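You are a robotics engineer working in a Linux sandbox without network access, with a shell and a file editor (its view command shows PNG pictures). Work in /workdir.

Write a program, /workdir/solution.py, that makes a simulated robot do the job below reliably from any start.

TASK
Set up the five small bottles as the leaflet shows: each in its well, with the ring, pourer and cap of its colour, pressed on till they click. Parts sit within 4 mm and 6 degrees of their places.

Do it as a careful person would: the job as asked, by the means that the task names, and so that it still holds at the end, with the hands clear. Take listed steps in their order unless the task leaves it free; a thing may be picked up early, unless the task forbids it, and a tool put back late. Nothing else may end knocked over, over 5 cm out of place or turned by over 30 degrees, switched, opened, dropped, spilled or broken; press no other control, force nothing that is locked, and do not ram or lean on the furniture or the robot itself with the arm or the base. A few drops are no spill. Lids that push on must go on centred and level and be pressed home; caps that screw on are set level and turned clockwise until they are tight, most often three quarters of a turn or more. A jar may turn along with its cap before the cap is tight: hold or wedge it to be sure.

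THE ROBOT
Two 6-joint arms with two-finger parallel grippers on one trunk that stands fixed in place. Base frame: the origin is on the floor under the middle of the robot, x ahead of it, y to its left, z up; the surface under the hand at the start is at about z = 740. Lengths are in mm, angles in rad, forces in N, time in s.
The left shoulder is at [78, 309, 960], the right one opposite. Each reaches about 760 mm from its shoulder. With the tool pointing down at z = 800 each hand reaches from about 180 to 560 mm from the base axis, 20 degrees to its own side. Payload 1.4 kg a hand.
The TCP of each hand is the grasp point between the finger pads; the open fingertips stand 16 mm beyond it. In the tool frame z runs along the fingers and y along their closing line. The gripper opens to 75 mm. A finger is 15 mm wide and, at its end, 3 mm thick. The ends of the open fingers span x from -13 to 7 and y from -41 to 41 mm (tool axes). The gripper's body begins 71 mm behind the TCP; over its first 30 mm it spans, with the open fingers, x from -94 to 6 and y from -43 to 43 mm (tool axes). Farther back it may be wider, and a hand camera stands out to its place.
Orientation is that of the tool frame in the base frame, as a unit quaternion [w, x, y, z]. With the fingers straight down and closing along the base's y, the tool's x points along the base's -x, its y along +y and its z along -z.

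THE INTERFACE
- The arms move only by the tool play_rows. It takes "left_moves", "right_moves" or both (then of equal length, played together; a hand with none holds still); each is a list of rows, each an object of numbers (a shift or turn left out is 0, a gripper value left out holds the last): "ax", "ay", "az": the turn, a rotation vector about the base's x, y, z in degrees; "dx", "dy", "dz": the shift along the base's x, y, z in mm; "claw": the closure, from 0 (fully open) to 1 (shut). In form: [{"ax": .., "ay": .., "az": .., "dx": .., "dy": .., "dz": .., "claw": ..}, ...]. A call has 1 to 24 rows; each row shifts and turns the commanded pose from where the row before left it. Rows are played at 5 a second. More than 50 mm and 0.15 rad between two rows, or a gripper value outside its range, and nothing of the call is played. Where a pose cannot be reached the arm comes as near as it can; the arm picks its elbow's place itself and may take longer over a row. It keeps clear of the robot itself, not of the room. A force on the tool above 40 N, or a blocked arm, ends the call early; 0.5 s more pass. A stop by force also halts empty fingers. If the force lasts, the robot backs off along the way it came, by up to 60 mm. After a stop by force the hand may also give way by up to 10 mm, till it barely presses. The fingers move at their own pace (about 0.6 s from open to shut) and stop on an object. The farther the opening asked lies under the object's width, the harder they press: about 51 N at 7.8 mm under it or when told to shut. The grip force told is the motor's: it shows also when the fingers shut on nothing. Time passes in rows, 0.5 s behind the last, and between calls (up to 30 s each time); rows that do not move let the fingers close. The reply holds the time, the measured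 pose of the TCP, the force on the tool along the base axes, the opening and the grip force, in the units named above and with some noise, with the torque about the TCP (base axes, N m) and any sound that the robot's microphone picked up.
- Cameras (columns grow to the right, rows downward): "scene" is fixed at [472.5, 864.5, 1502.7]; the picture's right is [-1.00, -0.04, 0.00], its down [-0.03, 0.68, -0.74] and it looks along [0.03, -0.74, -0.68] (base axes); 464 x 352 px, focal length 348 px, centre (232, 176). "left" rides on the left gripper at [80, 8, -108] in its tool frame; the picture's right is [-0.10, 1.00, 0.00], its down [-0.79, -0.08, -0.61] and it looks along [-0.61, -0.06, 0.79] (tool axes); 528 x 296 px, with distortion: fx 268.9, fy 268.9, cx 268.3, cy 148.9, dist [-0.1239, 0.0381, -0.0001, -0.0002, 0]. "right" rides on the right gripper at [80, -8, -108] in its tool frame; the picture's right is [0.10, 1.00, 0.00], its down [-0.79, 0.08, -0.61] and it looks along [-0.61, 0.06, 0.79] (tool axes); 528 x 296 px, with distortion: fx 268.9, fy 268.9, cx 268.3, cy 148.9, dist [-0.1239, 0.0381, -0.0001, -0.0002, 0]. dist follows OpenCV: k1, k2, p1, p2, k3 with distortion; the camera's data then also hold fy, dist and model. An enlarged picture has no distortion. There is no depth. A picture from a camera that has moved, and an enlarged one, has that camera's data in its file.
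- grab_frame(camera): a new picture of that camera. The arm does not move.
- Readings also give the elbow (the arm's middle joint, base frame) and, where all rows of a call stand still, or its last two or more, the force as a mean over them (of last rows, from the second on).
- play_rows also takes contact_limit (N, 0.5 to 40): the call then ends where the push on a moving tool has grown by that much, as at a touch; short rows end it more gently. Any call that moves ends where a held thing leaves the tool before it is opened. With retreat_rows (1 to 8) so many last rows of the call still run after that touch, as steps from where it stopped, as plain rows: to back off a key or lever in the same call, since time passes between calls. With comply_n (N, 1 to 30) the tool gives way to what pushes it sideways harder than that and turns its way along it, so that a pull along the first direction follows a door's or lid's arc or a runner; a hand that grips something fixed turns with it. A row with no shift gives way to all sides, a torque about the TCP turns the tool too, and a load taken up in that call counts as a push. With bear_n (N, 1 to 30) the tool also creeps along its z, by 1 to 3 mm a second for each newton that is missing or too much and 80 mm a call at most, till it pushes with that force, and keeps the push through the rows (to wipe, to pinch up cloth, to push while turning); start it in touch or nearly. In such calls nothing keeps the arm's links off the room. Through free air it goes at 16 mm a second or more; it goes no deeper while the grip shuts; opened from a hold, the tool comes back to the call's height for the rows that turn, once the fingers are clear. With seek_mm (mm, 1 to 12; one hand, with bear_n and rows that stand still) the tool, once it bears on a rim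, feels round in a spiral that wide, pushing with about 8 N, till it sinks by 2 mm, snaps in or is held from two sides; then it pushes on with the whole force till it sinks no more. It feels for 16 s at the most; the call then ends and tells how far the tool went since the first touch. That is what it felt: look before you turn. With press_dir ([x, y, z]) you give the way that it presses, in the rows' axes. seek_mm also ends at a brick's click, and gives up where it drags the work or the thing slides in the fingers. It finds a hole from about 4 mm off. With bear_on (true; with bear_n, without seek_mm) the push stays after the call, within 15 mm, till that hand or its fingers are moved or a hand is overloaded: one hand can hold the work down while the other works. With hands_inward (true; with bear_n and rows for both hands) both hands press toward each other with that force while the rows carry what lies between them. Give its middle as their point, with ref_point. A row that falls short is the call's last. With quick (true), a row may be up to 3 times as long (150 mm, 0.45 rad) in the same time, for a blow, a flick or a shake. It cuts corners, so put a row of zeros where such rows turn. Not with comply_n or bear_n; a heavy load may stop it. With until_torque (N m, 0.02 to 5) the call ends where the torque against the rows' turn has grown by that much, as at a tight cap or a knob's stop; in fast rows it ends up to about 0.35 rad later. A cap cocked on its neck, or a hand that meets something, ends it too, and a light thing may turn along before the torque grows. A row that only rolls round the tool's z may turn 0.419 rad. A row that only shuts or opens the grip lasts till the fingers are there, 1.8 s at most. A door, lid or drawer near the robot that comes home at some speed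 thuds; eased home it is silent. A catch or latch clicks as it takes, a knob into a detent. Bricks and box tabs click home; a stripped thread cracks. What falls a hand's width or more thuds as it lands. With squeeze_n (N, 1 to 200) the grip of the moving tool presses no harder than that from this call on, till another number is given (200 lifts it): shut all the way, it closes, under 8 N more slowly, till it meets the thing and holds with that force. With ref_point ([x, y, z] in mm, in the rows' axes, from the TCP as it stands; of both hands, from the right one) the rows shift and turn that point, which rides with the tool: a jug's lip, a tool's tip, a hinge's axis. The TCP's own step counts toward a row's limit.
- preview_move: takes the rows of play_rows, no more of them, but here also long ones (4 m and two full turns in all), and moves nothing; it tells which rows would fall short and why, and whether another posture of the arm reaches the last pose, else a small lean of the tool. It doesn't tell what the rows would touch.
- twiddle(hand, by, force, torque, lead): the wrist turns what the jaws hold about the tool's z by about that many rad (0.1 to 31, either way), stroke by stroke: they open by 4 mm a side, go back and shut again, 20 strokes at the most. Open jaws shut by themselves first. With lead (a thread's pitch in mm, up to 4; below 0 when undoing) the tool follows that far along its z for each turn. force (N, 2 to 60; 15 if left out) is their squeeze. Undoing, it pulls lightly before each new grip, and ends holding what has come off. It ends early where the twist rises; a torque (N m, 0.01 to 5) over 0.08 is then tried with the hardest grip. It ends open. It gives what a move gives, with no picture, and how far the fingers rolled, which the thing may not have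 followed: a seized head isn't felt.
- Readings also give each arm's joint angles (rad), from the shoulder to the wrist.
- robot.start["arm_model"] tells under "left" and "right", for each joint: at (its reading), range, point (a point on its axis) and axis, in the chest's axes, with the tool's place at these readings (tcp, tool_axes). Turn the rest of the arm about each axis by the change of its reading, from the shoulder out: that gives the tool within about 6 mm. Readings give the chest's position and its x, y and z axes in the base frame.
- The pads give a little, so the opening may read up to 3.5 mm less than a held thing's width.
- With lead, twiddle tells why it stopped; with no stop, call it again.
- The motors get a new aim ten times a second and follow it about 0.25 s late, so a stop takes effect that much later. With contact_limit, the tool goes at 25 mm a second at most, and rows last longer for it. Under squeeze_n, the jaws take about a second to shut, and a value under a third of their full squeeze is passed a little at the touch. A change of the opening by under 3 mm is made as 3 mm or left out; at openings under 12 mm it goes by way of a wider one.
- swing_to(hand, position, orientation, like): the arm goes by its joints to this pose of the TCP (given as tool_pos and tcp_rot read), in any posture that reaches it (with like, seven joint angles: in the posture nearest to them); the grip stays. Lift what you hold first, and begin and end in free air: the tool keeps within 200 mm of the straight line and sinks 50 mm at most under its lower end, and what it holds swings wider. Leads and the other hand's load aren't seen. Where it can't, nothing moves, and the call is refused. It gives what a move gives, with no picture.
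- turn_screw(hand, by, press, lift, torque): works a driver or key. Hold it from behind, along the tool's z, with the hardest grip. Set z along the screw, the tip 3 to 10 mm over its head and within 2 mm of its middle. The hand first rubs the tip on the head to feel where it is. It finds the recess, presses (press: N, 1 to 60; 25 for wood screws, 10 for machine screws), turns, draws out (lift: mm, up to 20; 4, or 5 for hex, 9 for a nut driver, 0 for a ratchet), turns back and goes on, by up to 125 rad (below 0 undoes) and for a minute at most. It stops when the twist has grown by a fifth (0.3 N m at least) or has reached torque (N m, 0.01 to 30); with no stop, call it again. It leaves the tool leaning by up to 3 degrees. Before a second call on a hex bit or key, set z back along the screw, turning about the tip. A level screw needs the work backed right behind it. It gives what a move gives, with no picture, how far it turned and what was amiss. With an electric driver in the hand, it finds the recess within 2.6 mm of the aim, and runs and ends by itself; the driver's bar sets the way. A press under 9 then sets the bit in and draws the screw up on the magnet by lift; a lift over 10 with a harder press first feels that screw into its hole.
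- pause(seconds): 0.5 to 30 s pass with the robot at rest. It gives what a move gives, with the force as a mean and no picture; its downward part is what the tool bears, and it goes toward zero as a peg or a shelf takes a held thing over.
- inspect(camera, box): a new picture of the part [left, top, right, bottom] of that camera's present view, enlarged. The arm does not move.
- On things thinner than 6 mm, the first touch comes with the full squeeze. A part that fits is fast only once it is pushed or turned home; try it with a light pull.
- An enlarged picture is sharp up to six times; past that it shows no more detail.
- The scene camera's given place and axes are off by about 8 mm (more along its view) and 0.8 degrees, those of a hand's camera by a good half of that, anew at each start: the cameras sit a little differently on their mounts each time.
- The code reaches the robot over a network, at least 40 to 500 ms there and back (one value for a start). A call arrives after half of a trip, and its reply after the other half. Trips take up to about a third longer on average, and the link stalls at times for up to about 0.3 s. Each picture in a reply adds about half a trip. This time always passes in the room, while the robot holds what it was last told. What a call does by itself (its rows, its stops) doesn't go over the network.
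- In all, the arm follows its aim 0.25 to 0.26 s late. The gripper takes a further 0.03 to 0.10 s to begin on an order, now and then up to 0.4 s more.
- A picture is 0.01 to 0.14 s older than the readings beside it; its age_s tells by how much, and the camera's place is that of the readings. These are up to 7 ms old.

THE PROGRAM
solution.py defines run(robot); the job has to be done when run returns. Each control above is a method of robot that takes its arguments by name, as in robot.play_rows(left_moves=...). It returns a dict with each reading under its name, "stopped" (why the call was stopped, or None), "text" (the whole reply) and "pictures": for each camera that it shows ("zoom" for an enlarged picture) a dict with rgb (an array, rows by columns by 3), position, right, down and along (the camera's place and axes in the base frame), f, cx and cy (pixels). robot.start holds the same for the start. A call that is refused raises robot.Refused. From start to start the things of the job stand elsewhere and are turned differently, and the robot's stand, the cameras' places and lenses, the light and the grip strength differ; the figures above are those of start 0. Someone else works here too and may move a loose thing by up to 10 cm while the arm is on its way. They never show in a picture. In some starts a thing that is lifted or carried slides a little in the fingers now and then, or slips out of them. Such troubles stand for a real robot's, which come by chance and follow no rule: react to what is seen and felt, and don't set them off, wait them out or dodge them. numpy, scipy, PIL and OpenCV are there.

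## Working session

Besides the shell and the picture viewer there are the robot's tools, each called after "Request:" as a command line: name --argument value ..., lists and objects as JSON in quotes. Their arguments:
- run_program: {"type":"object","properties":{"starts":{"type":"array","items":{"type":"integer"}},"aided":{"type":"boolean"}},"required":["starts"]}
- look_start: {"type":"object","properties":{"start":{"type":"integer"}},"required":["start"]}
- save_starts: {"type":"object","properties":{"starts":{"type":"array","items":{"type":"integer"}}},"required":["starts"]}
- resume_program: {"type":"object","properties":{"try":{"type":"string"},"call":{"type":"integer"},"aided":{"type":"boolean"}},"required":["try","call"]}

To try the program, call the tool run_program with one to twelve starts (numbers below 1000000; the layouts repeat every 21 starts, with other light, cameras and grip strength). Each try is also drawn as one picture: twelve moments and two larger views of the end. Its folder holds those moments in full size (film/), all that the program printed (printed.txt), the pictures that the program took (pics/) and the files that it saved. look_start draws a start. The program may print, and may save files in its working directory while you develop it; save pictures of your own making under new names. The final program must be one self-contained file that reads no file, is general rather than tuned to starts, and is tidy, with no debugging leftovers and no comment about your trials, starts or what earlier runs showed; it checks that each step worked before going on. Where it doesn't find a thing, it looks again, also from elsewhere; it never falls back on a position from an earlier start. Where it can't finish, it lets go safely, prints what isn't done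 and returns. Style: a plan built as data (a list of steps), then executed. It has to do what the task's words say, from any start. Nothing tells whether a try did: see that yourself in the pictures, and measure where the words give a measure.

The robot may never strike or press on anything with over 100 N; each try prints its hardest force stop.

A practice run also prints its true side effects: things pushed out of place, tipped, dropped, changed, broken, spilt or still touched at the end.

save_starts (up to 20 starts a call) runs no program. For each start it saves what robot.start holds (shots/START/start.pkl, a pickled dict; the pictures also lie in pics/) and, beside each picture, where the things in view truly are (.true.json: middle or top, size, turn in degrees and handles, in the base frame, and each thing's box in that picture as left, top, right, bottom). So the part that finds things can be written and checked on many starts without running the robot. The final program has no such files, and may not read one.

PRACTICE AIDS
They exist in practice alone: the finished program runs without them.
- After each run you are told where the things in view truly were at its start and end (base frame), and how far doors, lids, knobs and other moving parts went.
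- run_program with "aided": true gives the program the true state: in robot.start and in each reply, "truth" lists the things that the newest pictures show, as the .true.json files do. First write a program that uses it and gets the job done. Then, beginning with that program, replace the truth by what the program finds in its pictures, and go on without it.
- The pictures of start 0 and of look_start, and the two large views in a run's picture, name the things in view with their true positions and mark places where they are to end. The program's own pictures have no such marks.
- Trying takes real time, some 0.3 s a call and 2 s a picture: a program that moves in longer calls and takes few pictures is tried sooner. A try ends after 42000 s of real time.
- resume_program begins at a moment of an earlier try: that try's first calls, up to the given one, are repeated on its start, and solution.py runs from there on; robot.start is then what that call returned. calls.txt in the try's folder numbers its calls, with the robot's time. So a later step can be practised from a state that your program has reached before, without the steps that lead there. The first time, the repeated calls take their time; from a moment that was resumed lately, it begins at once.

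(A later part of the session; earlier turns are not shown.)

```bash
cd /workdir; cat > dev/kin.py <<'EOF'
import numpy as np, pickle, time
from scipy.spatial.transform import Rotation as Rot
np.set_printoptions(precision=2,suppress=True,linewidth=170)
def rot(v): return Rot.from_rotvec(v).as_matrix()
def rv(R): return Rot.from_matrix(R).as_rotvec()
def Rx(a): c,s=np.cos(a),np.sin(a); return np.array([[1,0,0],[0,c,-s],[0,s,c]])
def Ry(a): c,s=np.cos(a),np.sin(a); return np.array([[c,0,s],[0,1,0],[-s,0,c]])
def Rz(a): c,s=np.cos(a),np.sin(a); return np.array([[c,-s,0],[s,c,0],[0,0,1]])
def pose(R,p):
    T=np.eye(4);T[:3,:3]=R;T[:3,3]=p;return T
SIDE={'left':1,'right':-1}
LO=np.array([-2.58309,-1.53589,0.03491,-1.53589,0.03491,-2.05949]);HI=np.array([3.01942,2.05949,3.05433,1.53589,3.10669,2.05949])
def chain(h,q):
    s=SIDE[h]
    R=Rz(-s*q[0]);P=[np.array([60.,300*s,919.1])];A=[np.array([0,0,-s*1.])]
    P.append(P[0]+R@[20,0,40.9]);A.append(R[:,1])
    R=R@Ry(q[1]);P.append(P[1]+R@[0,0,264]);A.append(R[:,1])
    R=R@Ry(q[2]-np.pi/2);P.append(P[2]+R@[245,0,60]);A.append(R[:,1])
    R=R@Ry(q[3]);P.append(P[3]+R@[74,0,0]);A.append(s*R[:,2])
    R=R@Rz(s*(q[4]-np.pi/2));P.append(P[4]);A.append(-s*R[:,0])
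    R=R@Rx(-s*q[5])
    T=pose(R@np.array([[0,0,1],[0,1,0],[-1,0,0.]]),P[4]+R@[166.3,0,-44])
    return T,np.array(P),np.array(A)
def fk(h,q): return chain(h,q)[0]
def jac(h,q):
    T,P,A=chain(h,q)
    return np.r_[np.cross(A,T[:3,3]-P).T,A.T]
def ik(h,T):
    s=SIDE[h];R=T[:3,:3];w=T[:3,3]-R@[44,0,166.3]-[60,300*s,960]
    az=np.arctan2(w[1],w[0]);Rl=Rz(-az)@R;z=Rl[:,2]
    yaw=np.arcsin(np.clip(z[1],-1,1));pitch=np.arctan2(-z[2],z[0])
    M=(Ry(pitch)@Rz(yaw)).T@Rl
    roll=np.arctan2(M[2,1],M[1,1])
    r=np.hypot(w[0],w[1])-20-74*np.cos(pitch);hh=w[2]+74*np.sin(pitch)
    d=np.hypot(r,hh);L1=264;L2=np.hypot(245,60);off=np.arctan2(60,245)
    c=(d*d-L1*L1-L2*L2)/(2*L1*L2)
    if abs(c)>1: return None
    b=np.arccos(c);q2=np.arctan2(r,hh)-np.arctan2(L2*np.sin(b),L1+L2*np.cos(b));q3=b+off
    return np.array([-s*az,q2,q3,pitch-(q2+q3-np.pi/2),np.pi/2+s*yaw,-s*roll])
def ok(q,m=0.03): return q is not None and np.all(q>LO+m) and np.all(q<HI-m)
def toolR(az,tilt,roll=0):
    return Rz(np.radians(az))@Ry(-np.radians(tilt))@np.diag([-1.,1,-1])@Rz(np.radians(roll))
def readT(r,h):
    w,x,y,z=r[h+'_tcp_rot'];return pose(Rot.from_quat([x,y,z,w]).as_matrix(),r[h+'_tool_pos'])
def readq(r,h): return np.delete(np.array(r[h+'_joint angles']),2)
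def row(A,B):
    d=B[:3,3]-A[:3,3];a=np.degrees(rv(B[:3,:3]@A[:3,:3].T))
    return dict(zip(['dx','dy','dz','ax','ay','az'],map(float,np.r_[d,a])))
class Arm:
    def __init__(s,robot,h):
        s.robot=robot;s.h=h;s.r=robot.start;s.cmd=readT(s.r,h)
    def play(s,Ts,claw=None,**kw):
        rows=[]
        for T in Ts: rows.append(row(s.cmd,T));s.cmd=T.copy()
        if claw is not None: rows[0]['claw']=claw
        for i in range(0,len(rows),24):
            s.r=s.robot.play_rows(**{s.h+'_moves':rows[i:i+24]},**kw)
            if s.r['stopped']: print('STOP',s.h,s.r['stopped']);break
        return s.r
    def goq(s,q,step=40,**kw):
        q0=ik(s.h,s.cmd);n=1
        while True:
            Ts=[fk(s.h,q0+(q-q0)*k/n) for k in range(n+1)]
            if all(np.linalg.norm(B[:3,3]-A[:3,3])<step and np.linalg.norm(rv(B[:3,:3]@A[:3,:3].T))<0.14 for A,B in zip(Ts,Ts[1:])):break
            n+=1
        return s.play(Ts[1:],**kw)
    def go(s,T,**kw):
        q=ik(s.h,T);assert ok(q),(q,T)
        return s.goq(q,**kw)
    def line(s,T,step=25,**kw):
        A=s.cmd.copy();d=T[:3,3]-A[:3,3];w=rv(T[:3,:3]@A[:3,:3].T)
        n=int(max(np.linalg.norm(d)/step,np.linalg.norm(w)/0.12))+1
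        return s.play([pose(rot(w*k/n)@A[:3,:3],A[:3,3]+d*k/n) for k in range(1,n+1)],**kw)
    def claw(s,c,**kw): return s.play([s.cmd],claw=c,**kw)
    @property
    def T(s): return readT(s.r,s.h)
    @property
    def q(s): return readq(s.r,s.h)
def pix(p,X):
    d=np.atleast_2d(X)-p['position'];x=d@p['right'];y=d@p['down'];z=d@p['along'];x=x/z;y=y/z
    if p.get('dist') is not None:
        k=p['dist'];r2=x*x+y*y;g=1+k[0]*r2+k[1]*r2*r2
        x,y=x*g+2*k[2]*x*y+k[3]*(r2+2*x*x),y*g+k[2]*(r2+2*y*y)+2*k[3]*x*y
    return np.c_[p['cx']+p['f']*x,p['cy']+p['f']*y]
if __name__=='__main__':
    for s in range(5):
        d=pickle.load(open(f'/workdir/shots/{s}/start.pkl','rb'))
        for h in SIDE:
            q=np.delete(d['arm_model'][h]['at'],2);T=fk(h,q);T2=readT(d,h)
            p=d['pictures'][h];C=np.array([p['right'],p['down'],p['along']]).T
            print(T[:3,3]-T2[:3,3],np.degrees(rv(T[:3,:3]@T2[:3,:3].T)),np.abs(ik(h,T)-q).max().round(6),T2[:3,:3].T@(p['position']-T2[:3,3]),np.degrees(rv(T2[:3,:3].T@C)))
EOF
python3 dev/kin.py
cat > solution.py <<'EOF'
import sys; sys.path.insert(0,'/workdir/dev')
from kin import *
def run(robot):
    L=Arm(robot,'left');R=Arm(robot,'right');log=[]
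    def snap(a,tag,box=None,cam=None):
        r=robot.inspect(camera=cam or a.h,box=box) if box else robot.grab_frame(camera=cam or a.h)
        p=list(r['pictures'].values())[0]
        log.append(dict(tag=tag,h=a.h,cam=cam or a.h,box=box,pic=p,r={k:v for k,v in a.r.items() if k!='pictures'},cmd=a.cmd.copy()))
        return p
    def zoom(a,tag,X,w,cam=None):
        p=snap(a,tag,cam=cam);u,v=pix(p,np.array(X,float))[0];H,W=p['rgb'].shape[:2];hh=w*H/W
        u=np.clip(u,w/2,W-w/2);v=np.clip(v,hh/2,H-hh/2)
        snap(a,tag+'z',[int(u-w/2),int(v-hh/2),int(u+w/2),int(v+hh/2)],cam=cam)
    L.go(pose(toolR(10,0),[420,374,960]))
    L.line(pose(toolR(10,0),[440,374,790]));zoom(L,'ring',[443,374,748],200)
    L.line(pose(toolR(10,0),[440,480,790]));zoom(L,'cap',[452,491,749],200)
    L.line(pose(toolR(10,0),[420,480,960]))
    R.go(pose(toolR(0,0),[325,-302,900]))
    R.line(pose(toolR(0,0),[330,-302,800]));zoom(R,'pourer',[337,-302,753],260)
    R.line(pose(toolR(-60,0),[330,-302,800]));zoom(R,'pourer',[337,-302,753],260)
    R.line(pose(toolR(0,0),[330,-302,960]))
    L.go(pose(toolR(20,50),[480,430,940]));zoom(L,'bottle',[551,459,830],400)
    L.go(pose(toolR(20,85),[480,430,920]));zoom(L,'bottle',[551,459,850],400)
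    L.go(pose(toolR(-30,45),[480,150,1000]));zoom(L,'rack',[540,100,760],400)
    L.go(pose(toolR(-30,0),[350,120,1000]))
    R.go(pose(toolR(80,45),[350,-60,1080]));snap(R,'grip');
    zoom(L,'gripscene',[350,120,1080],140,cam='scene')
    L.claw(1);snap(L,'closed');snap(R,'grip')
    pickle.dump(log,open('log.pkl','wb'))
EOF
```

```text
[-0.2   0.02  0.12] [ 0.08 -0.06 -0.05] 0.0 [  79.97    7.64 -107.38] [-28.62 -31.38  91.94]
[ 0.07 -0.08 -0.01] [-0.07  0.04  0.05] 0.0 [  79.86   -8.26 -107.33] [-30.58 -27.75  81.13]
[-0.24  0.05 -0.04] [-0.    0.01 -0.02] 0.0 [  79.83    7.62 -107.27] [-28.48 -31.33  91.77]
[0.04 0.11 0.09] [0.01 0.02 0.05] 0.0 [  79.44   -8.13 -107.47] [-30.59 -27.67  81.06]
[-0.25  0.09 -0.09] [-0.02 -0.01  0.04] 0.0 [  79.96    7.73 -107.32] [-28.44 -31.38  91.69]
[-0.02  0.13  0.13] [-0.03 -0.04  0.06] 0.0 [  79.39   -7.88 -107.28] [-30.6  -27.76  80.99]
[-0.15  0.2   0.01] [0.04 0.02 0.04] 0.0 [  79.9     7.84 -107.36] [-28.46 -31.25  91.81]
[ 0.12  0.08 -0.01] [-0.03 -0.1   0.03] 0.0 [  80.06   -8.1  -107.21] [-30.63 -27.76  81.09]
[ 0.03 -0.02 -0.05] [ 0.07 -0.08  0.11] 0.0 [  79.89    7.39 -107.41] [-28.6  -31.38  91.65]
[-0.07  0.05 -0.26] [-0.04  0.01 -0.  ] 0.0 [  79.74   -7.95 -107.16] [-30.54 -27.77  81.08]
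```

Request:
run_program --starts '[0]'

```text
start 0: the program ran to its end; ended at 29 s after 33 calls; force stops 0; side effects: none; picture: runs/005_start0/film.png
truly, at the start (base frame, mm): small vodka bottle middle [493.0, -267.0, 817.0], turned 54.0 degrees; orange neck ring middle [729.0, 266.0, 748.0], turned 53.0 degrees; small schnapps bottle middle [478.0, 210.0, 817.0], turned 88.0 degrees; red neck ring middle [790.0, 394.0, 748.0], turned -34.0 degrees; small puree bottle middle [563.0, -225.0, 817.0], turned 180.0 degrees; purple neck ring middle [382.0, 52.0, 748.0], turned -104.0 degrees; small cordial bottle middle [584.0, 357.0, 817.0], turned 92.0 degrees; green neck ring middle [443.0, 374.0, 748.0], turned -179.0 degrees; small syrup bottle middle [551.0, 459.0, 817.0], turned -14.0 degrees; blue neck ring middle [436.0, 114.0, 748.0], turned -150.0 degrees; orange pourer middle [269.0, -133.0, 752.0], turned 102.0 degrees; orange dust cap middle [728.0, 338.0, 749.0], turned 66.0 degrees; red pourer middle [337.0, -302.0, 753.0], turned 111.0 degrees; red dust cap middle [490.0, 65.0, 749.0], turned 176.0 degrees; purple pourer middle [499.0, -152.0, 753.0], turned -172.0 degrees; purple dust cap middle [452.0, 491.0, 749.0], turned 74.0 degrees
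truly, at the end (base frame, mm): small vodka bottle middle [493.0, -267.0, 817.0], turned 54.0 degrees; orange neck ring middle [729.0, 266.0, 748.0], turned 53.0 degrees; small schnapps bottle middle [478.0, 210.0, 817.0], turned 88.0 degrees; red neck ring middle [790.0, 394.0, 748.0], turned -34.0 degrees; small puree bottle middle [563.0, -225.0, 817.0], turned 180.0 degrees; purple neck ring middle [382.0, 52.0, 748.0], turned -104.0 degrees; small cordial bottle middle [584.0, 357.0, 817.0], turned 92.0 degrees; green neck ring middle [443.0, 374.0, 748.0], turned -179.0 degrees; small syrup bottle middle [551.0, 459.0, 817.0], turned -15.0 degrees; blue neck ring middle [436.0, 114.0, 748.0], turned -150.0 degrees; orange pourer middle [269.0, -133.0, 752.0], turned 102.0 degrees; orange dust cap middle [728.0, 338.0, 749.0], turned 66.0 degrees; red pourer middle [337.0, -302.0, 753.0], turned 111.0 degrees; red dust cap middle [490.0, 65.0, 749.0], turned 176.0 degrees; purple pourer middle [499.0, -152.0, 753.0], turned -172.0 degrees; purple dust cap middle [452.0, 491.0, 749.0], turned 74.0 degrees
```

```bash
cd /workdir; cat > dev/sheet.py <<'EOF'
import sys,glob
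from PIL import Image,ImageDraw
def sheet(ims,out,cols=3,labels=None,size=(528,296)):
    W=Image.new('RGB',(size[0]*cols,size[1]*((len(ims)+cols-1)//cols)))
    for i,im in enumerate(ims):
        im=Image.open(im).convert('RGB') if isinstance(im,str) else Image.fromarray(im)
        k=min(size[0]/im.width,size[1]/im.height)
        if abs(k-1)>1e-3: im=im.resize((int(im.width*k),int(im.height*k)),Image.LANCZOS)
        if labels: ImageDraw.Draw(im).text((3,2),str(labels[i]),fill=(255,255,0),stroke_width=1,stroke_fill=(0,0,0))
        W.paste(im,(size[0]*(i%cols),size[1]*(i//cols)))
    W.save(out)
if __name__=='__main__':
    fs=sorted(glob.glob(sys.argv[1]+'/pics/*.png'))
    lo=int(sys.argv[2]) if len(sys.argv)>2 else 1; hi=int(sys.argv[3]) if len(sys.argv)>3 else 99999
    fs=[f for f in fs if lo<=int(f.split('/')[-1].split('_')[0])<=hi]
    cols=int(sys.argv[4]) if len(sys.argv)>4 else 3
    w=int(sys.argv[5]) if len(sys.argv)>5 else 528
    sheet(fs,'/workdir/pics/sheet.png',cols,[f.split('/')[-1][:-4] for f in fs],(w,w*296//528))
    print(len(fs))
EOF
python3 dev/sheet.py runs/005_start0 1 999 4
```

```text
19
```

View /workdir/pics/sheet.png

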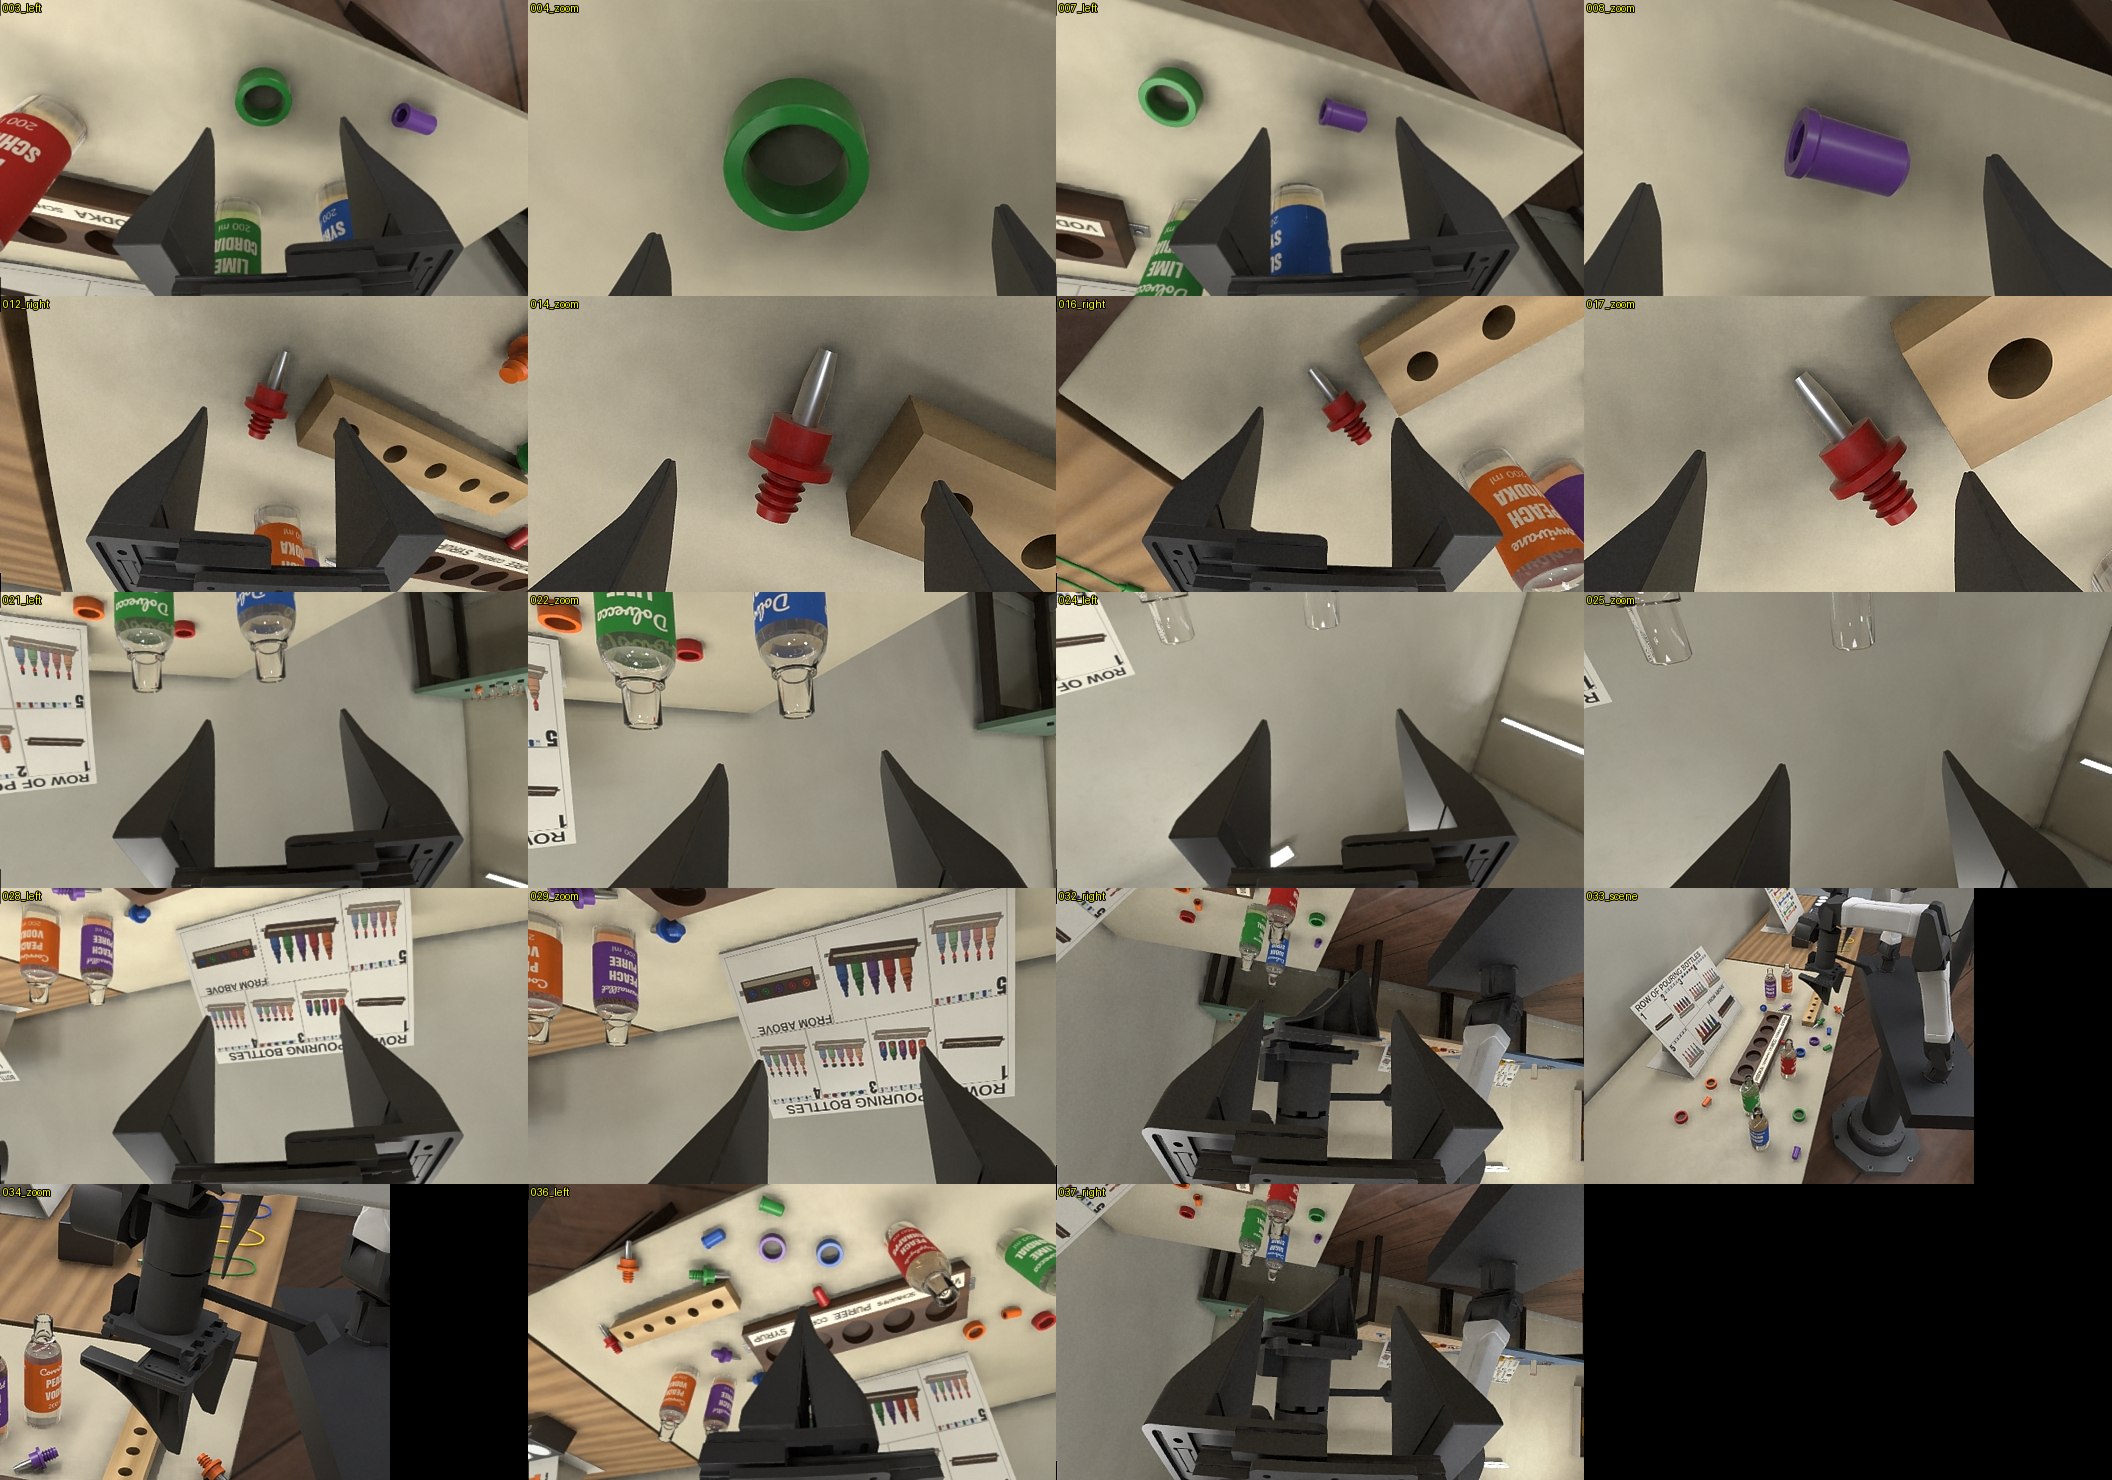

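```bash
cd /workdir; cat > dev/ov.py <<'EOF'
import sys;sys.path.insert(0,'/workdir/dev')
from kin import *; from sheet import sheet
import json,cv2
log=pickle.load(open('runs/005_start0/log.pkl','rb'))
tr=json.load(open('shots/0/pics/000_scene.true.json'))['things']
ims=[]
for e in log:
    if e['box'] or e['tag'] in('bottle',): continue
    im=e['pic']['rgb'].copy()
    for t in tr:
        if (np.array(t['centre'])-e['pic']['position'])@e['pic']['along']<20: continue
        u,v=pix(e['pic'],np.array(t['centre']))[0]
        if abs(u)<2000 and abs(v)<2000: cv2.drawMarker(im,(int(u),int(v)),(255,0,255),cv2.MARKER_CROSS,9)
    ims.append(im); print(e['tag'],e['cmd'][:3,3],e['r'][e['h']+'_tool_pos'])
sheet(ims[:9],'pics/sheet.png',3)
EOF
python3 dev/ov.py
```

```text
ring [440. 374. 790.] [443.0, 377.7, 799.1]
cap [440. 480. 790.] [441.1, 477.8, 795.4]
pourer [ 330. -302.  800.] [332.3, -301.7, 802.3]
pourer [ 330. -302.  800.] [328.4, -301.9, 797.3]
rack [ 480.  150. 1000.] [479.8, 155.4, 992.3]
grip [ 350.  -60. 1080.] [348.8, -64.0, 1071.1]
gripscene [ 350.  120. 1000.] [348.9, 120.1, 1001.7]
closed [ 350.  120. 1000.] [349.1, 119.6, 1001.8]
grip [ 350.  -60. 1080.] [348.8, -64.0, 1071.1]
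```

View /workdir/pics/sheet.png

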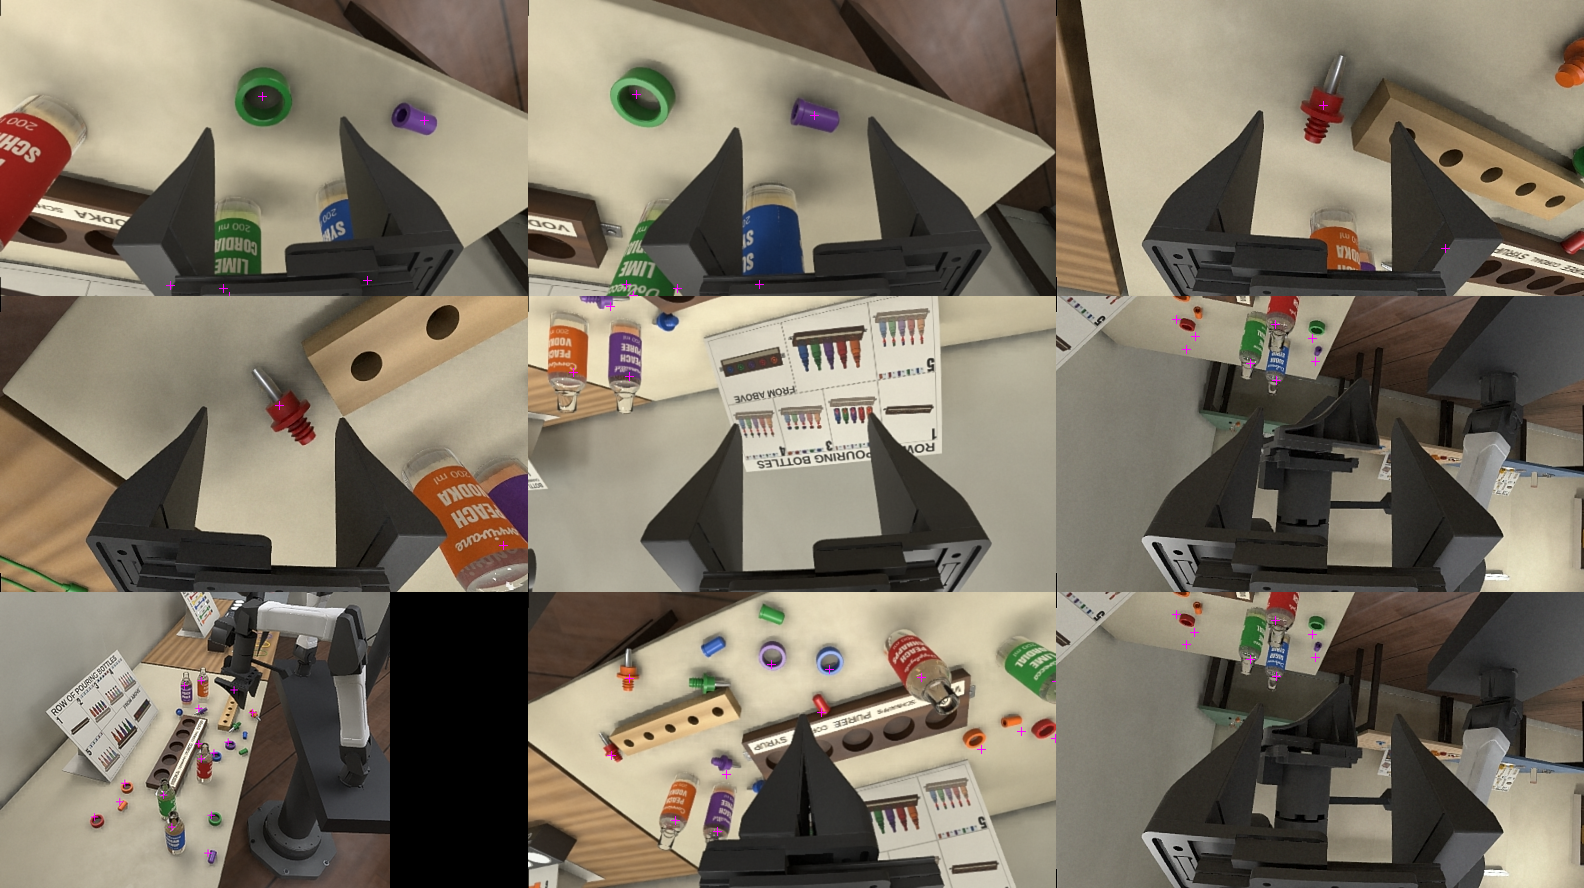

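```bash
cd /workdir; cat > solution.py <<'EOF'
import sys; sys.path.insert(0,'/workdir/dev')
from kin import *
def run(robot):
    L=Arm(robot,'left');R=Arm(robot,'right');log=[]
    rng=np.random.default_rng(1)
    tr=robot.start['truth'];tr=tr['things'] if isinstance(tr,dict) else tr
    X=np.array([t['centre'] for t in tr])
    def snap(a,tag,box=None,cam=None):
        r=robot.inspect(camera=cam or a.h,box=box) if box else robot.grab_frame(camera=cam or a.h)
        p=list(r['pictures'].values())[0]
        log.append(dict(tag=tag,h=a.h,cam=cam or a.h,box=box,pic=p,r={k:v for k,v in a.r.items() if k!='pictures'},cmd=a.cmd.copy()))
        return p
    park={h:pose(toolR(70*s,0),[170,560*s,1050]) for h,s in SIDE.items()}
    for a in (L,R): a.go(park[a.h])
    snap(L,'scene',cam='scene')
    for a in (L,R):
        s=SIDE[a.h];n=0
        while n<30:
            p=np.array([rng.uniform(250,560),rng.uniform(-50,480)*s,rng.uniform(945,1060)])
            az=np.degrees(np.arctan2(p[1]-300*s,p[0]-60))
            Rt=Rz(np.radians(az))@Rx(np.radians(rng.uniform(-35,35)))@toolR(0,rng.uniform(-30,45),rng.uniform(-100,100))
            T=pose(Rt,p);q=ik(a.h,T)
            if not ok(q,0.08): continue
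            c=p+Rt@[80,0,-108]
            if c[0]<180: continue
            d=(X-c)@Rt@rot(np.radians([-29.5,-29.5,86.5]));u=d[:,0]/d[:,2];v=d[:,1]/d[:,2]
            if np.sum((d[:,2]>0)&(np.abs(u)<0.95)&(v>-0.52)&((v<0)|((v<0.3)&(np.abs(u)>0.6))))<6: continue
            q0=ik(a.h,a.cmd)
            if min((fk(a.h,q0+(q-q0)*t)@[[0,80,-94],[0,0,0],[16,-108,-71],[1,1,1]])[2].min() for t in np.linspace(0,1,15))<920: continue
            a.goq(q);a.play([a.cmd]*2);snap(a,'cal');n+=1
        a.go(pose(toolR(0,0),[300,300*s,1060]))
        a.go(park[a.h])
    pickle.dump(log,open('log.pkl','wb'))
EOF
```

```text
(no output)
```

Request:
run_program --starts '[0,1,5]' --aided true

```text
start 0: the program crashed; ended at 0 s after 0 calls; force stops 0; side effects: none; picture: runs/006_start0/film.png
truly, at the start (base frame, mm): small vodka bottle middle [493.0, -267.0, 817.0], turned 54.0 degrees; orange neck ring middle [729.0, 266.0, 748.0], turned 53.0 degrees; small schnapps bottle middle [478.0, 210.0, 817.0], turned 88.0 degrees; red neck ring middle [790.0, 394.0, 748.0], turned -34.0 degrees; small puree bottle middle [563.0, -225.0, 817.0], turned 180.0 degrees; purple neck ring middle [382.0, 52.0, 748.0], turned -104.0 degrees; small cordial bottle middle [584.0, 357.0, 817.0], turned 92.0 degrees; green neck ring middle [443.0, 374.0, 748.0], turned -179.0 degrees; small syrup bottle middle [551.0, 459.0, 817.0], turned -14.0 degrees; blue neck ring middle [436.0, 114.0, 748.0], turned -150.0 degrees; orange pourer middle [269.0, -133.0, 752.0], turned 102.0 degrees; orange dust cap middle [728.0, 338.0, 749.0], turned 66.0 degrees; red pourer middle [337.0, -302.0, 753.0], turned 111.0 degrees; red dust cap middle [490.0, 65.0, 749.0],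 turned 176.0 degrees; purple pourer middle [499.0, -152.0, 753.0], turned -172.0 degrees; purple dust cap middle [452.0, 491.0, 749.0], turned 74.0 degrees
truly, at the end (base frame, mm): small vodka bottle middle [493.0, -267.0, 817.0], turned 54.0 degrees; orange neck ring middle [729.0, 266.0, 748.0], turned 53.0 degrees; small schnapps bottle middle [478.0, 210.0, 817.0], turned 88.0 degrees; red neck ring middle [790.0, 394.0, 748.0], turned -34.0 degrees; small puree bottle middle [563.0, -225.0, 817.0], turned 180.0 degrees; purple neck ring middle [382.0, 52.0, 748.0], turned -104.0 degrees; small cordial bottle middle [584.0, 357.0, 817.0], turned 92.0 degrees; green neck ring middle [443.0, 374.0, 748.0], turned -179.0 degrees; small syrup bottle middle [551.0, 459.0, 817.0], turned -14.0 degrees; blue neck ring middle [436.0, 114.0, 748.0], turned -150.0 degrees; orange pourer middle [269.0, -133.0, 752.0], turned 102.0 degrees; orange dust cap middle [728.0, 338.0, 749.0], turned 66.0 degrees; red pourer middle [337.0, -302.0, 753.0], turned 111.0 degrees; red dust cap middle [490.0, 65.0, 749.0], turned 176.0 degrees; purple pourer middle [499.0, -152.0, 753.0], turned -172.0 degrees; purple dust cap middle [452.0, 491.0, 749.0], turned 74.0 degrees
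Traceback (most recent call last):
  File "solution.py", line 14, in run
    for a in (L,R): a.go(park[a.h])
                    ~~~~^^^^^^^^^^^
  File "/workdir/dev/kin.py", line 68, in go
    q=ik(s.h,T);assert ok(q),(q,T)
                       ~~^^^
AssertionError: (array([-1.18,  0.25,  1.26,  1.63,  1.57,  0.04]), array([[  -0.34,   -0.94,    0.  ,  170.  ],
       [  -0.94,    0.34,    0.  ,  560.  ],
       [   0.  ,    0.  ,   -1.  , 1050.  ],
       [   0.  ,    0.  ,    0.  ,    1.  ]]))

start 1: the program crashed; ended at 0 s after 0 calls; force stops 0; side effects: none; picture: runs/006_start1/film.png
truly, at the start (base frame, mm): small vodka bottle middle [486.0, -243.0, 817.0], turned -44.0 degrees; orange neck ring middle [455.0, 228.0, 748.0], turned 133.0 degrees; small schnapps bottle middle [440.0, 337.0, 817.0], turned 8.0 degrees; red neck ring middle [651.0, 580.0, 748.0], turned 92.0 degrees; small puree bottle middle [325.0, 62.0, 817.0], turned 103.0 degrees; purple neck ring middle [620.0, -113.0, 748.0], turned -10.0 degrees; small cordial bottle middle [500.0, 511.0, 817.0], turned 53.0 degrees; green neck ring middle [420.0, 450.0, 748.0], turned 138.0 degrees; small syrup bottle middle [771.0, 411.0, 817.0], turned -146.0 degrees; blue neck ring middle [478.0, 399.0, 748.0], turned 134.0 degrees; orange pourer middle [287.0, -41.0, 753.0], turned -149.0 degrees; orange dust cap middle [361.0, 187.0, 749.0], turned -58.0 degrees; red pourer middle [379.0, -268.0, 753.0], turned 45.0 degrees; red dust cap middle [556.0, 398.0, 749.0], turned -101.0 degrees; purple pourer middle [454.0, 41.0, 753.0], turned -113.0 degrees; purple dust cap middle [509.0, 261.0, 749.0], turned 140.0 degrees
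truly, at the end (base frame, mm): small vodka bottle middle [486.0, -243.0, 817.0], turned -44.0 degrees; orange neck ring middle [455.0, 228.0, 748.0], turned 133.0 degrees; small schnapps bottle middle [440.0, 337.0, 817.0], turned 8.0 degrees; red neck ring middle [651.0, 580.0, 748.0], turned 92.0 degrees; small puree bottle middle [325.0, 62.0, 817.0], turned 103.0 degrees; purple neck ring middle [620.0, -113.0, 748.0], turned -10.0 degrees; small cordial bottle middle [500.0, 511.0, 817.0], turned 53.0 degrees; green neck ring middle [420.0, 450.0, 748.0], turned 138.0 degrees; small syrup bottle middle [771.0, 411.0, 817.0], turned -146.0 degrees; blue neck ring middle [478.0, 399.0, 748.0], turned 134.0 degrees; orange pourer middle [287.0, -41.0, 753.0], turned -149.0 degrees; orange dust cap middle [361.0, 187.0, 749.0], turned -58.0 degrees; red pourer middle [379.0, -268.0, 753.0], turned 45.0 degrees; red dust cap middle [556.0, 398.0, 749.0], turned -101.0 degrees; purple pourer middle [454.0, 41.0, 753.0], turned -113.0 degrees; purple dust cap middle [509.0, 261.0, 749.0], turned 140.0 degrees
Traceback (most recent call last):
  File "solution.py", line 14, in run
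    for a in (L,R): a.go(park[a.h])
                    ~~~~^^^^^^^^^^^
  File "/workdir/dev/kin.py", line 68, in go
    q=ik(s.h,T);assert ok(q),(q,T)
                       ~~^^^
AssertionError: (array([-1.18,  0.25,  1.26,  1.63,  1.57,  0.04]), array([[  -0.34,   -0.94,    0.  ,  170.  ],
       [  -0.94,    0.34,    0.  ,  560.  ],
       [   0.  ,    0.  ,   -1.  , 1050.  ],
       [   0.  ,    0.  ,    0.  ,    1.  ]]))

start 5: the program crashed; ended at 0 s after 0 calls; force stops 0; side effects: none; picture: runs/006_start5/film.png
truly, at the start (base frame, mm): small vodka bottle middle [527.0, -216.0, 817.0], turned 52.0 degrees; orange neck ring middle [392.0, 333.0, 748.0], turned -40.0 degrees; small schnapps bottle middle [400.0, 221.0, 817.0], turned 111.0 degrees; red neck ring middle [500.0, 427.0, 748.0], turned 136.0 degrees; small puree bottle middle [601.0, -100.0, 817.0], turned -75.0 degrees; purple neck ring middle [468.0, 316.0, 748.0], turned 56.0 degrees; small cordial bottle middle [463.0, 662.0, 817.0], turned -141.0 degrees; green neck ring middle [599.0, 454.0, 748.0], turned 141.0 degrees; small syrup bottle middle [702.0, 361.0, 817.0], turned 127.0 degrees; blue neck ring middle [422.0, 515.0, 748.0], turned -45.0 degrees; orange pourer middle [468.0, -166.0, 753.0], turned -10.0 degrees; orange dust cap middle [649.0, 289.0, 749.0], turned -113.0 degrees; red pourer middle [383.0, -238.0, 752.0], turned 111.0 degrees; red dust cap middle [311.0, 243.0, 749.0], turned -7.0 degrees; purple pourer middle [306.0, 72.0, 752.0], turned -175.0 degrees; purple dust cap middle [275.0, 99.0, 749.0], turned 39.0 degrees
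truly, at the end (base frame, mm): small vodka bottle middle [527.0, -216.0, 817.0], turned 52.0 degrees; orange neck ring middle [392.0, 333.0, 748.0], turned -40.0 degrees; small schnapps bottle middle [400.0, 221.0, 817.0], turned 111.0 degrees; red neck ring middle [500.0, 427.0, 748.0], turned 136.0 degrees; small puree bottle middle [601.0, -100.0, 817.0], turned -75.0 degrees; purple neck ring middle [468.0, 316.0, 748.0], turned 56.0 degrees; small cordial bottle middle [463.0, 662.0, 817.0], turned -141.0 degrees; green neck ring middle [599.0, 454.0, 748.0], turned 141.0 degrees; small syrup bottle middle [702.0, 361.0, 817.0], turned 127.0 degrees; blue neck ring middle [422.0, 515.0, 748.0], turned -45.0 degrees; orange pourer middle [468.0, -166.0, 753.0], turned -10.0 degrees; orange dust cap middle [649.0, 289.0, 749.0], turned -113.0 degrees; red pourer middle [383.0, -238.0, 752.0], turned 111.0 degrees; red dust cap middle [311.0, 243.0, 749.0], turned -7.0 degrees; purple pourer middle [306.0, 72.0, 752.0], turned -175.0 degrees; purple dust cap middle [275.0, 99.0, 749.0], turned 39.0 degrees
Traceback (most recent call last):
  File "solution.py", line 14, in run
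    for a in (L,R): a.go(park[a.h])
                    ~~~~^^^^^^^^^^^
  File "/workdir/dev/kin.py", line 68, in go
    q=ik(s.h,T);assert ok(q),(q,T)
                       ~~^^^
AssertionError: (array([-1.18,  0.25,  1.26,  1.63,  1.57,  0.04]), array([[  -0.34,   -0.94,    0.  ,  170.  ],
       [  -0.94,    0.34,    0.  ,  560.  ],
       [   0.  ,    0.  ,   -1.  , 1050.  ],
       [   0.  ,    0.  ,    0.  ,    1.  ]]))
```

```bash
cd /workdir; sed -i 's/toolR(70\*s,0),\[170,560\*s,1050\]/toolR(70*s,15),[170,560*s,1030]/; s/toolR(0,0),\[300,300\*s,1060\]/toolR(0,15),[300,300*s,1040]/' solution.py; python3 -c "
import sys;sys.path.insert(0,'dev')
from kin import *
for h,s in SIDE.items(): print(ik(h,pose(toolR(70*s,15),[170,560*s,1030])),ik(h,pose(toolR(0,15),[300,300*s,1040])))"
```

```text
[-1.17 -0.02  1.63  1.27  1.58  0.05] [-0.   -0.17  1.72  1.32  1.57 -0.  ]
[-1.17 -0.02  1.63  1.27  1.58  0.05] [ 0.   -0.17  1.72  1.32  1.57  0.  ]
```

Request:
run_program --starts '[0,1,5]' --aided true

```text
start 0: the program ran to its end; ended at 238 s after 187 calls; force stops 0; side effects: none; picture: runs/007_start0/film.png
truly, at the start (base frame, mm): small vodka bottle middle [493.0, -267.0, 817.0], turned 54.0 degrees; orange neck ring middle [729.0, 266.0, 748.0], turned 53.0 degrees; small schnapps bottle middle [478.0, 210.0, 817.0], turned 88.0 degrees; red neck ring middle [790.0, 394.0, 748.0], turned -34.0 degrees; small puree bottle middle [563.0, -225.0, 817.0], turned 180.0 degrees; purple neck ring middle [382.0, 52.0, 748.0], turned -104.0 degrees; small cordial bottle middle [584.0, 357.0, 817.0], turned 92.0 degrees; green neck ring middle [443.0, 374.0, 748.0], turned -179.0 degrees; small syrup bottle middle [551.0, 459.0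, 817.0], turned -14.0 degrees; blue neck ring middle [436.0, 114.0, 748.0], turned -150.0 degrees; orange pourer middle [269.0, -133.0, 752.0], turned 102.0 degrees; orange dust cap middle [728.0, 338.0, 749.0], turned 66.0 degrees; red pourer middle [337.0, -302.0, 753.0], turned 111.0 degrees; red dust cap middle [490.0, 65.0, 749.0], turned 176.0 degrees; purple pourer middle [499.0, -152.0, 753.0], turned -172.0 degrees; purple dust cap middle [452.0, 491.0, 749.0], turned 74.0 degrees
truly, at the end (base frame, mm): small vodka bottle middle [493.0, -267.0, 817.0], turned 54.0 degrees; orange neck ring middle [729.0, 266.0, 748.0], turned 53.0 degrees; small schnapps bottle middle [478.0, 210.0, 817.0], turned 88.0 degrees; red neck ring middle [790.0, 394.0, 748.0], turned -34.0 degrees; small puree bottle middle [563.0, -225.0, 817.0], turned 180.0 degrees; purple neck ring middle [382.0, 52.0, 748.0], turned -104.0 degrees; small cordial bottle middle [584.0, 357.0, 817.0], turned 92.0 degrees; green neck ring middle [443.0, 374.0, 748.0], turned -179.0 degrees; small syrup bottle middle [551.0, 459.0, 817.0], turned -14.0 degrees; blue neck ring middle [436.0, 114.0, 748.0], turned -150.0 degrees; orange pourer middle [269.0, -133.0, 752.0], turned 102.0 degrees; orange dust cap middle [728.0, 338.0, 749.0], turned 66.0 degrees; red pourer middle [337.0, -302.0, 753.0], turned 111.0 degrees; purple pourer middle [499.0, -152.0, 753.0], turned -172.0 degrees; purple dust cap middle [452.0, 491.0, 749.0], turned 74.0 degrees; green pourer middle [359.0, -49.0, 752.0], turned 7.0 degrees

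start 1: the program ran to its end; ended at 334 s after 187 calls; force stops 0; side effects: none; picture: runs/007_start1/film.png
truly, at the start (base frame, mm): small vodka bottle middle [486.0, -243.0, 817.0], turned -44.0 degrees; orange neck ring middle [455.0, 228.0, 748.0], turned 133.0 degrees; small schnapps bottle middle [440.0, 337.0, 817.0], turned 8.0 degrees; red neck ring middle [651.0, 580.0, 748.0], turned 92.0 degrees; small puree bottle middle [325.0, 62.0, 817.0], turned 103.0 degrees; purple neck ring middle [620.0, -113.0, 748.0], turned -10.0 degrees; small cordial bottle middle [500.0, 511.0, 817.0], turned 53.0 degrees; green neck ring middle [420.0, 450.0, 748.0], turned 138.0 degrees; small syrup bottle middle [771.0, 411.0, 817.0], turned -146.0 degrees; blue neck ring middle [478.0, 399.0, 748.0], turned 134.0 degrees; orange pourer middle [287.0, -41.0, 753.0], turned -149.0 degrees; orange dust cap middle [361.0, 187.0, 749.0], turned -58.0 degrees; red pourer middle [379.0, -268.0, 753.0], turned 45.0 degrees; red dust cap middle [556.0, 398.0, 749.0], turned -101.0 degrees; purple pourer middle [454.0, 41.0, 753.0], turned -113.0 degrees; purple dust cap middle [509.0, 261.0, 749.0], turned 140.0 degrees
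truly, at the end (base frame, mm): small vodka bottle middle [486.0, -243.0, 817.0], turned -44.0 degrees; orange neck ring middle [455.0, 228.0, 748.0], turned 133.0 degrees; small schnapps bottle middle [440.0, 337.0, 817.0], turned 8.0 degrees; red neck ring middle [651.0, 580.0, 748.0], turned 92.0 degrees; small puree bottle middle [325.0, 62.0, 817.0], turned 103.0 degrees; purple neck ring middle [620.0, -113.0, 748.0], turned -10.0 degrees; small cordial bottle middle [500.0, 511.0, 817.0], turned 53.0 degrees; green neck ring middle [420.0, 450.0, 748.0], turned 138.0 degrees; small syrup bottle middle [771.0, 411.0, 817.0], turned -146.0 degrees; blue neck ring middle [478.0, 399.0, 748.0], turned 134.0 degrees; orange pourer middle [287.0, -41.0, 753.0], turned -149.0 degrees; orange dust cap middle [361.0, 187.0, 749.0], turned -58.0 degrees; red pourer middle [379.0, -268.0, 753.0], turned 45.0 degrees; red dust cap middle [556.0, 398.0, 749.0], turned -101.0 degrees; purple pourer middle [454.0, 41.0, 753.0], turned -113.0 degrees; purple dust cap middle [509.0, 261.0, 749.0], turned 140.0 degrees

start 5: the program ran to its end; ended at 243 s after 187 calls; force stops 0; side effects: none; picture: runs/007_start5/film.png
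truly, at the start (base frame, mm): small vodka bottle middle [527.0, -216.0, 817.0], turned 52.0 degrees; orange neck ring middle [392.0, 333.0, 748.0], turned -40.0 degrees; small schnapps bottle middle [400.0, 221.0, 817.0], turned 111.0 degrees; red neck ring middle [500.0, 427.0, 748.0], turned 136.0 degrees; small puree bottle middle [601.0, -100.0, 817.0], turned -75.0 degrees; purple neck ring middle [468.0, 316.0, 748.0], turned 56.0 degrees; small cordial bottle middle [463.0, 662.0, 817.0], turned -141.0 degrees; green neck ring middle [599.0, 454.0, 748.0], turned 141.0 degrees; small syrup bottle middle [702.0, 361.0, 817.0], turned 127.0 degrees; blue neck ring middle [422.0, 515.0, 748.0], turned -45.0 degrees; orange pourer middle [468.0, -166.0, 753.0], turned -10.0 degrees; orange dust cap middle [649.0, 289.0, 749.0], turned -113.0 degrees; red pourer middle [383.0, -238.0, 752.0], turned 111.0 degrees; red dust cap middle [311.0, 243.0, 749.0], turned -7.0 degrees; purple pourer middle [306.0, 72.0, 752.0], turned -175.0 degrees; purple dust cap middle [275.0, 99.0, 749.0], turned 39.0 degrees
truly, at the end (base frame, mm): small vodka bottle middle [527.0, -216.0, 817.0], turned 52.0 degrees; orange neck ring middle [392.0, 333.0, 748.0], turned -40.0 degrees; small schnapps bottle middle [400.0, 221.0, 817.0], turned 111.0 degrees; red neck ring middle [500.0, 427.0, 748.0], turned 136.0 degrees; small puree bottle middle [601.0, -100.0, 817.0], turned -75.0 degrees; purple neck ring middle [468.0, 316.0, 748.0], turned 56.0 degrees; small cordial bottle middle [463.0, 662.0, 817.0], turned -141.0 degrees; green neck ring middle [599.0, 454.0, 748.0], turned 141.0 degrees; small syrup bottle middle [702.0, 361.0, 817.0], turned 127.0 degrees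; blue neck ring middle [422.0, 515.0, 748.0], turned -45.0 degrees; orange pourer middle [468.0, -166.0, 753.0], turned -10.0 degrees; orange dust cap middle [649.0, 289.0, 749.0], turned -113.0 degrees; red pourer middle [383.0, -238.0, 752.0], turned 111.0 degrees; red dust cap middle [311.0, 243.0, 749.0], turned -7.0 degrees; purple pourer middle [306.0, 72.0, 752.0], turned -175.0 degrees; purple dust cap middle [275.0, 99.0, 749.0], turned 39.0 degrees
```

```bash
cd /workdir; cat > solution.py <<'EOF'
import sys; sys.path.insert(0,'/workdir/dev')
from kin import *
def run(robot):
    L=Arm(robot,'left');R=Arm(robot,'right');log=[]
    def snap(a,tag,box=None,cam=None):
        r=robot.inspect(camera=cam or a.h,box=box) if box else robot.grab_frame(camera=cam or a.h)
        p=list(r['pictures'].values())[0]
        log.append(dict(tag=tag,h=a.h,cam=cam or a.h,box=box,pic=p,truth=r.get('truth'),r={k:v for k,v in a.r.items() if k!='pictures'},cmd=a.cmd.copy()))
        return p
    def zoom(a,tag,X,w,cam=None,full=True):
        p=snap(a,tag,cam=cam) if full else [e for e in log if not e['box']][-1]['pic']
        u,v=pix(p,np.array(X,float))[0];H,W=p['rgb'].shape[:2];hh=w*H/W
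        u=np.clip(u,w/2,W-w/2);v=np.clip(v,hh/2,H-hh/2)
        snap(a,tag+'z',[int(u-w/2),int(v-hh/2),int(u+w/2),int(v+hh/2)],cam=cam)
    def look(a,X,Rt,d=45):
        a.line(pose(Rt,np.array(X)+Rt@[0,0,-d]));a.play([a.cmd]*2)
    L.go(pose(toolR(10,0),[400,374,960]))
    L.line(pose(toolR(10,0),[400,374,820]))
    look(L,[443,374,748],toolR(10,-25),40);zoom(L,'ring',[443,374,748],140)
    look(L,[443,374,748],toolR(10,30),35);zoom(L,'ring',[443,374,748],140)
    L.line(pose(toolR(10,0),[400,420,820]))
    look(L,[452,491,749],toolR(-16,-25),35);zoom(L,'cap',[452,491,749],120)
    L.line(pose(toolR(10,0),[400,440,820]))
    look(L,[452,491,749],toolR(74,35),35);zoom(L,'cap',[452,491,749],120)
    L.line(pose(toolR(10,0),[380,440,960]))
    R.go(pose(toolR(0,0),[325,-302,900]))
    look(R,[337,-302,753],toolR(-69,-20),55);zoom(R,'pourer',[337,-302,753],180)
    look(R,[337,-302,753],toolR(21,-20),45);zoom(R,'pourer',[337,-302,753],150)
    R.line(pose(toolR(0,0),[330,-302,900]))
    look(R,[340,-160,770],toolR(0,-20),100);zoom(R,'block',[340,-160,770],400)
    R.line(pose(toolR(0,10),[330,-302,980]))
    L.go(pose(toolR(20,20),[330,430,930]))
    L.line(pose(toolR(20,55),[420,410,830]))
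    zoom(L,'bottle',[551,459,870],120);zoom(L,'bottle',[551,459,815],120,full=False);zoom(L,'bottle',[551,459,760],120,full=False)
    L.line(pose(toolR(20,30),[420,410,960]))
    L.line(pose(toolR(-15,-10),[460,210,935]));zoom(L,'neck',[478,210,890],120)
    L.line(pose(toolR(-15,5),[490,100,900]));snap(L,'rack')
    L.line(pose(toolR(-15,5),[450,100,1000]));snap(L,'rack')
    L.line(pose(toolR(-15,5),[400,100,1000]))
    L.go(pose(toolR(0,0),[350,120,1000]))
    R.go(pose(toolR(90,55),[380,-60,1060]));zoom(R,'grip',[370,120,1030],260)
    L.claw(1);zoom(R,'grip',[370,120,1030],260);zoom(R,'grip',[350,120,1000],90,full=False)
    R.go(pose(toolR(90,55),[300,-160,1100]));zoom(R,'grip',[350,120,1100],400)
    pickle.dump(log,open('log.pkl','wb'))
EOF
```

```text
(no output)
```

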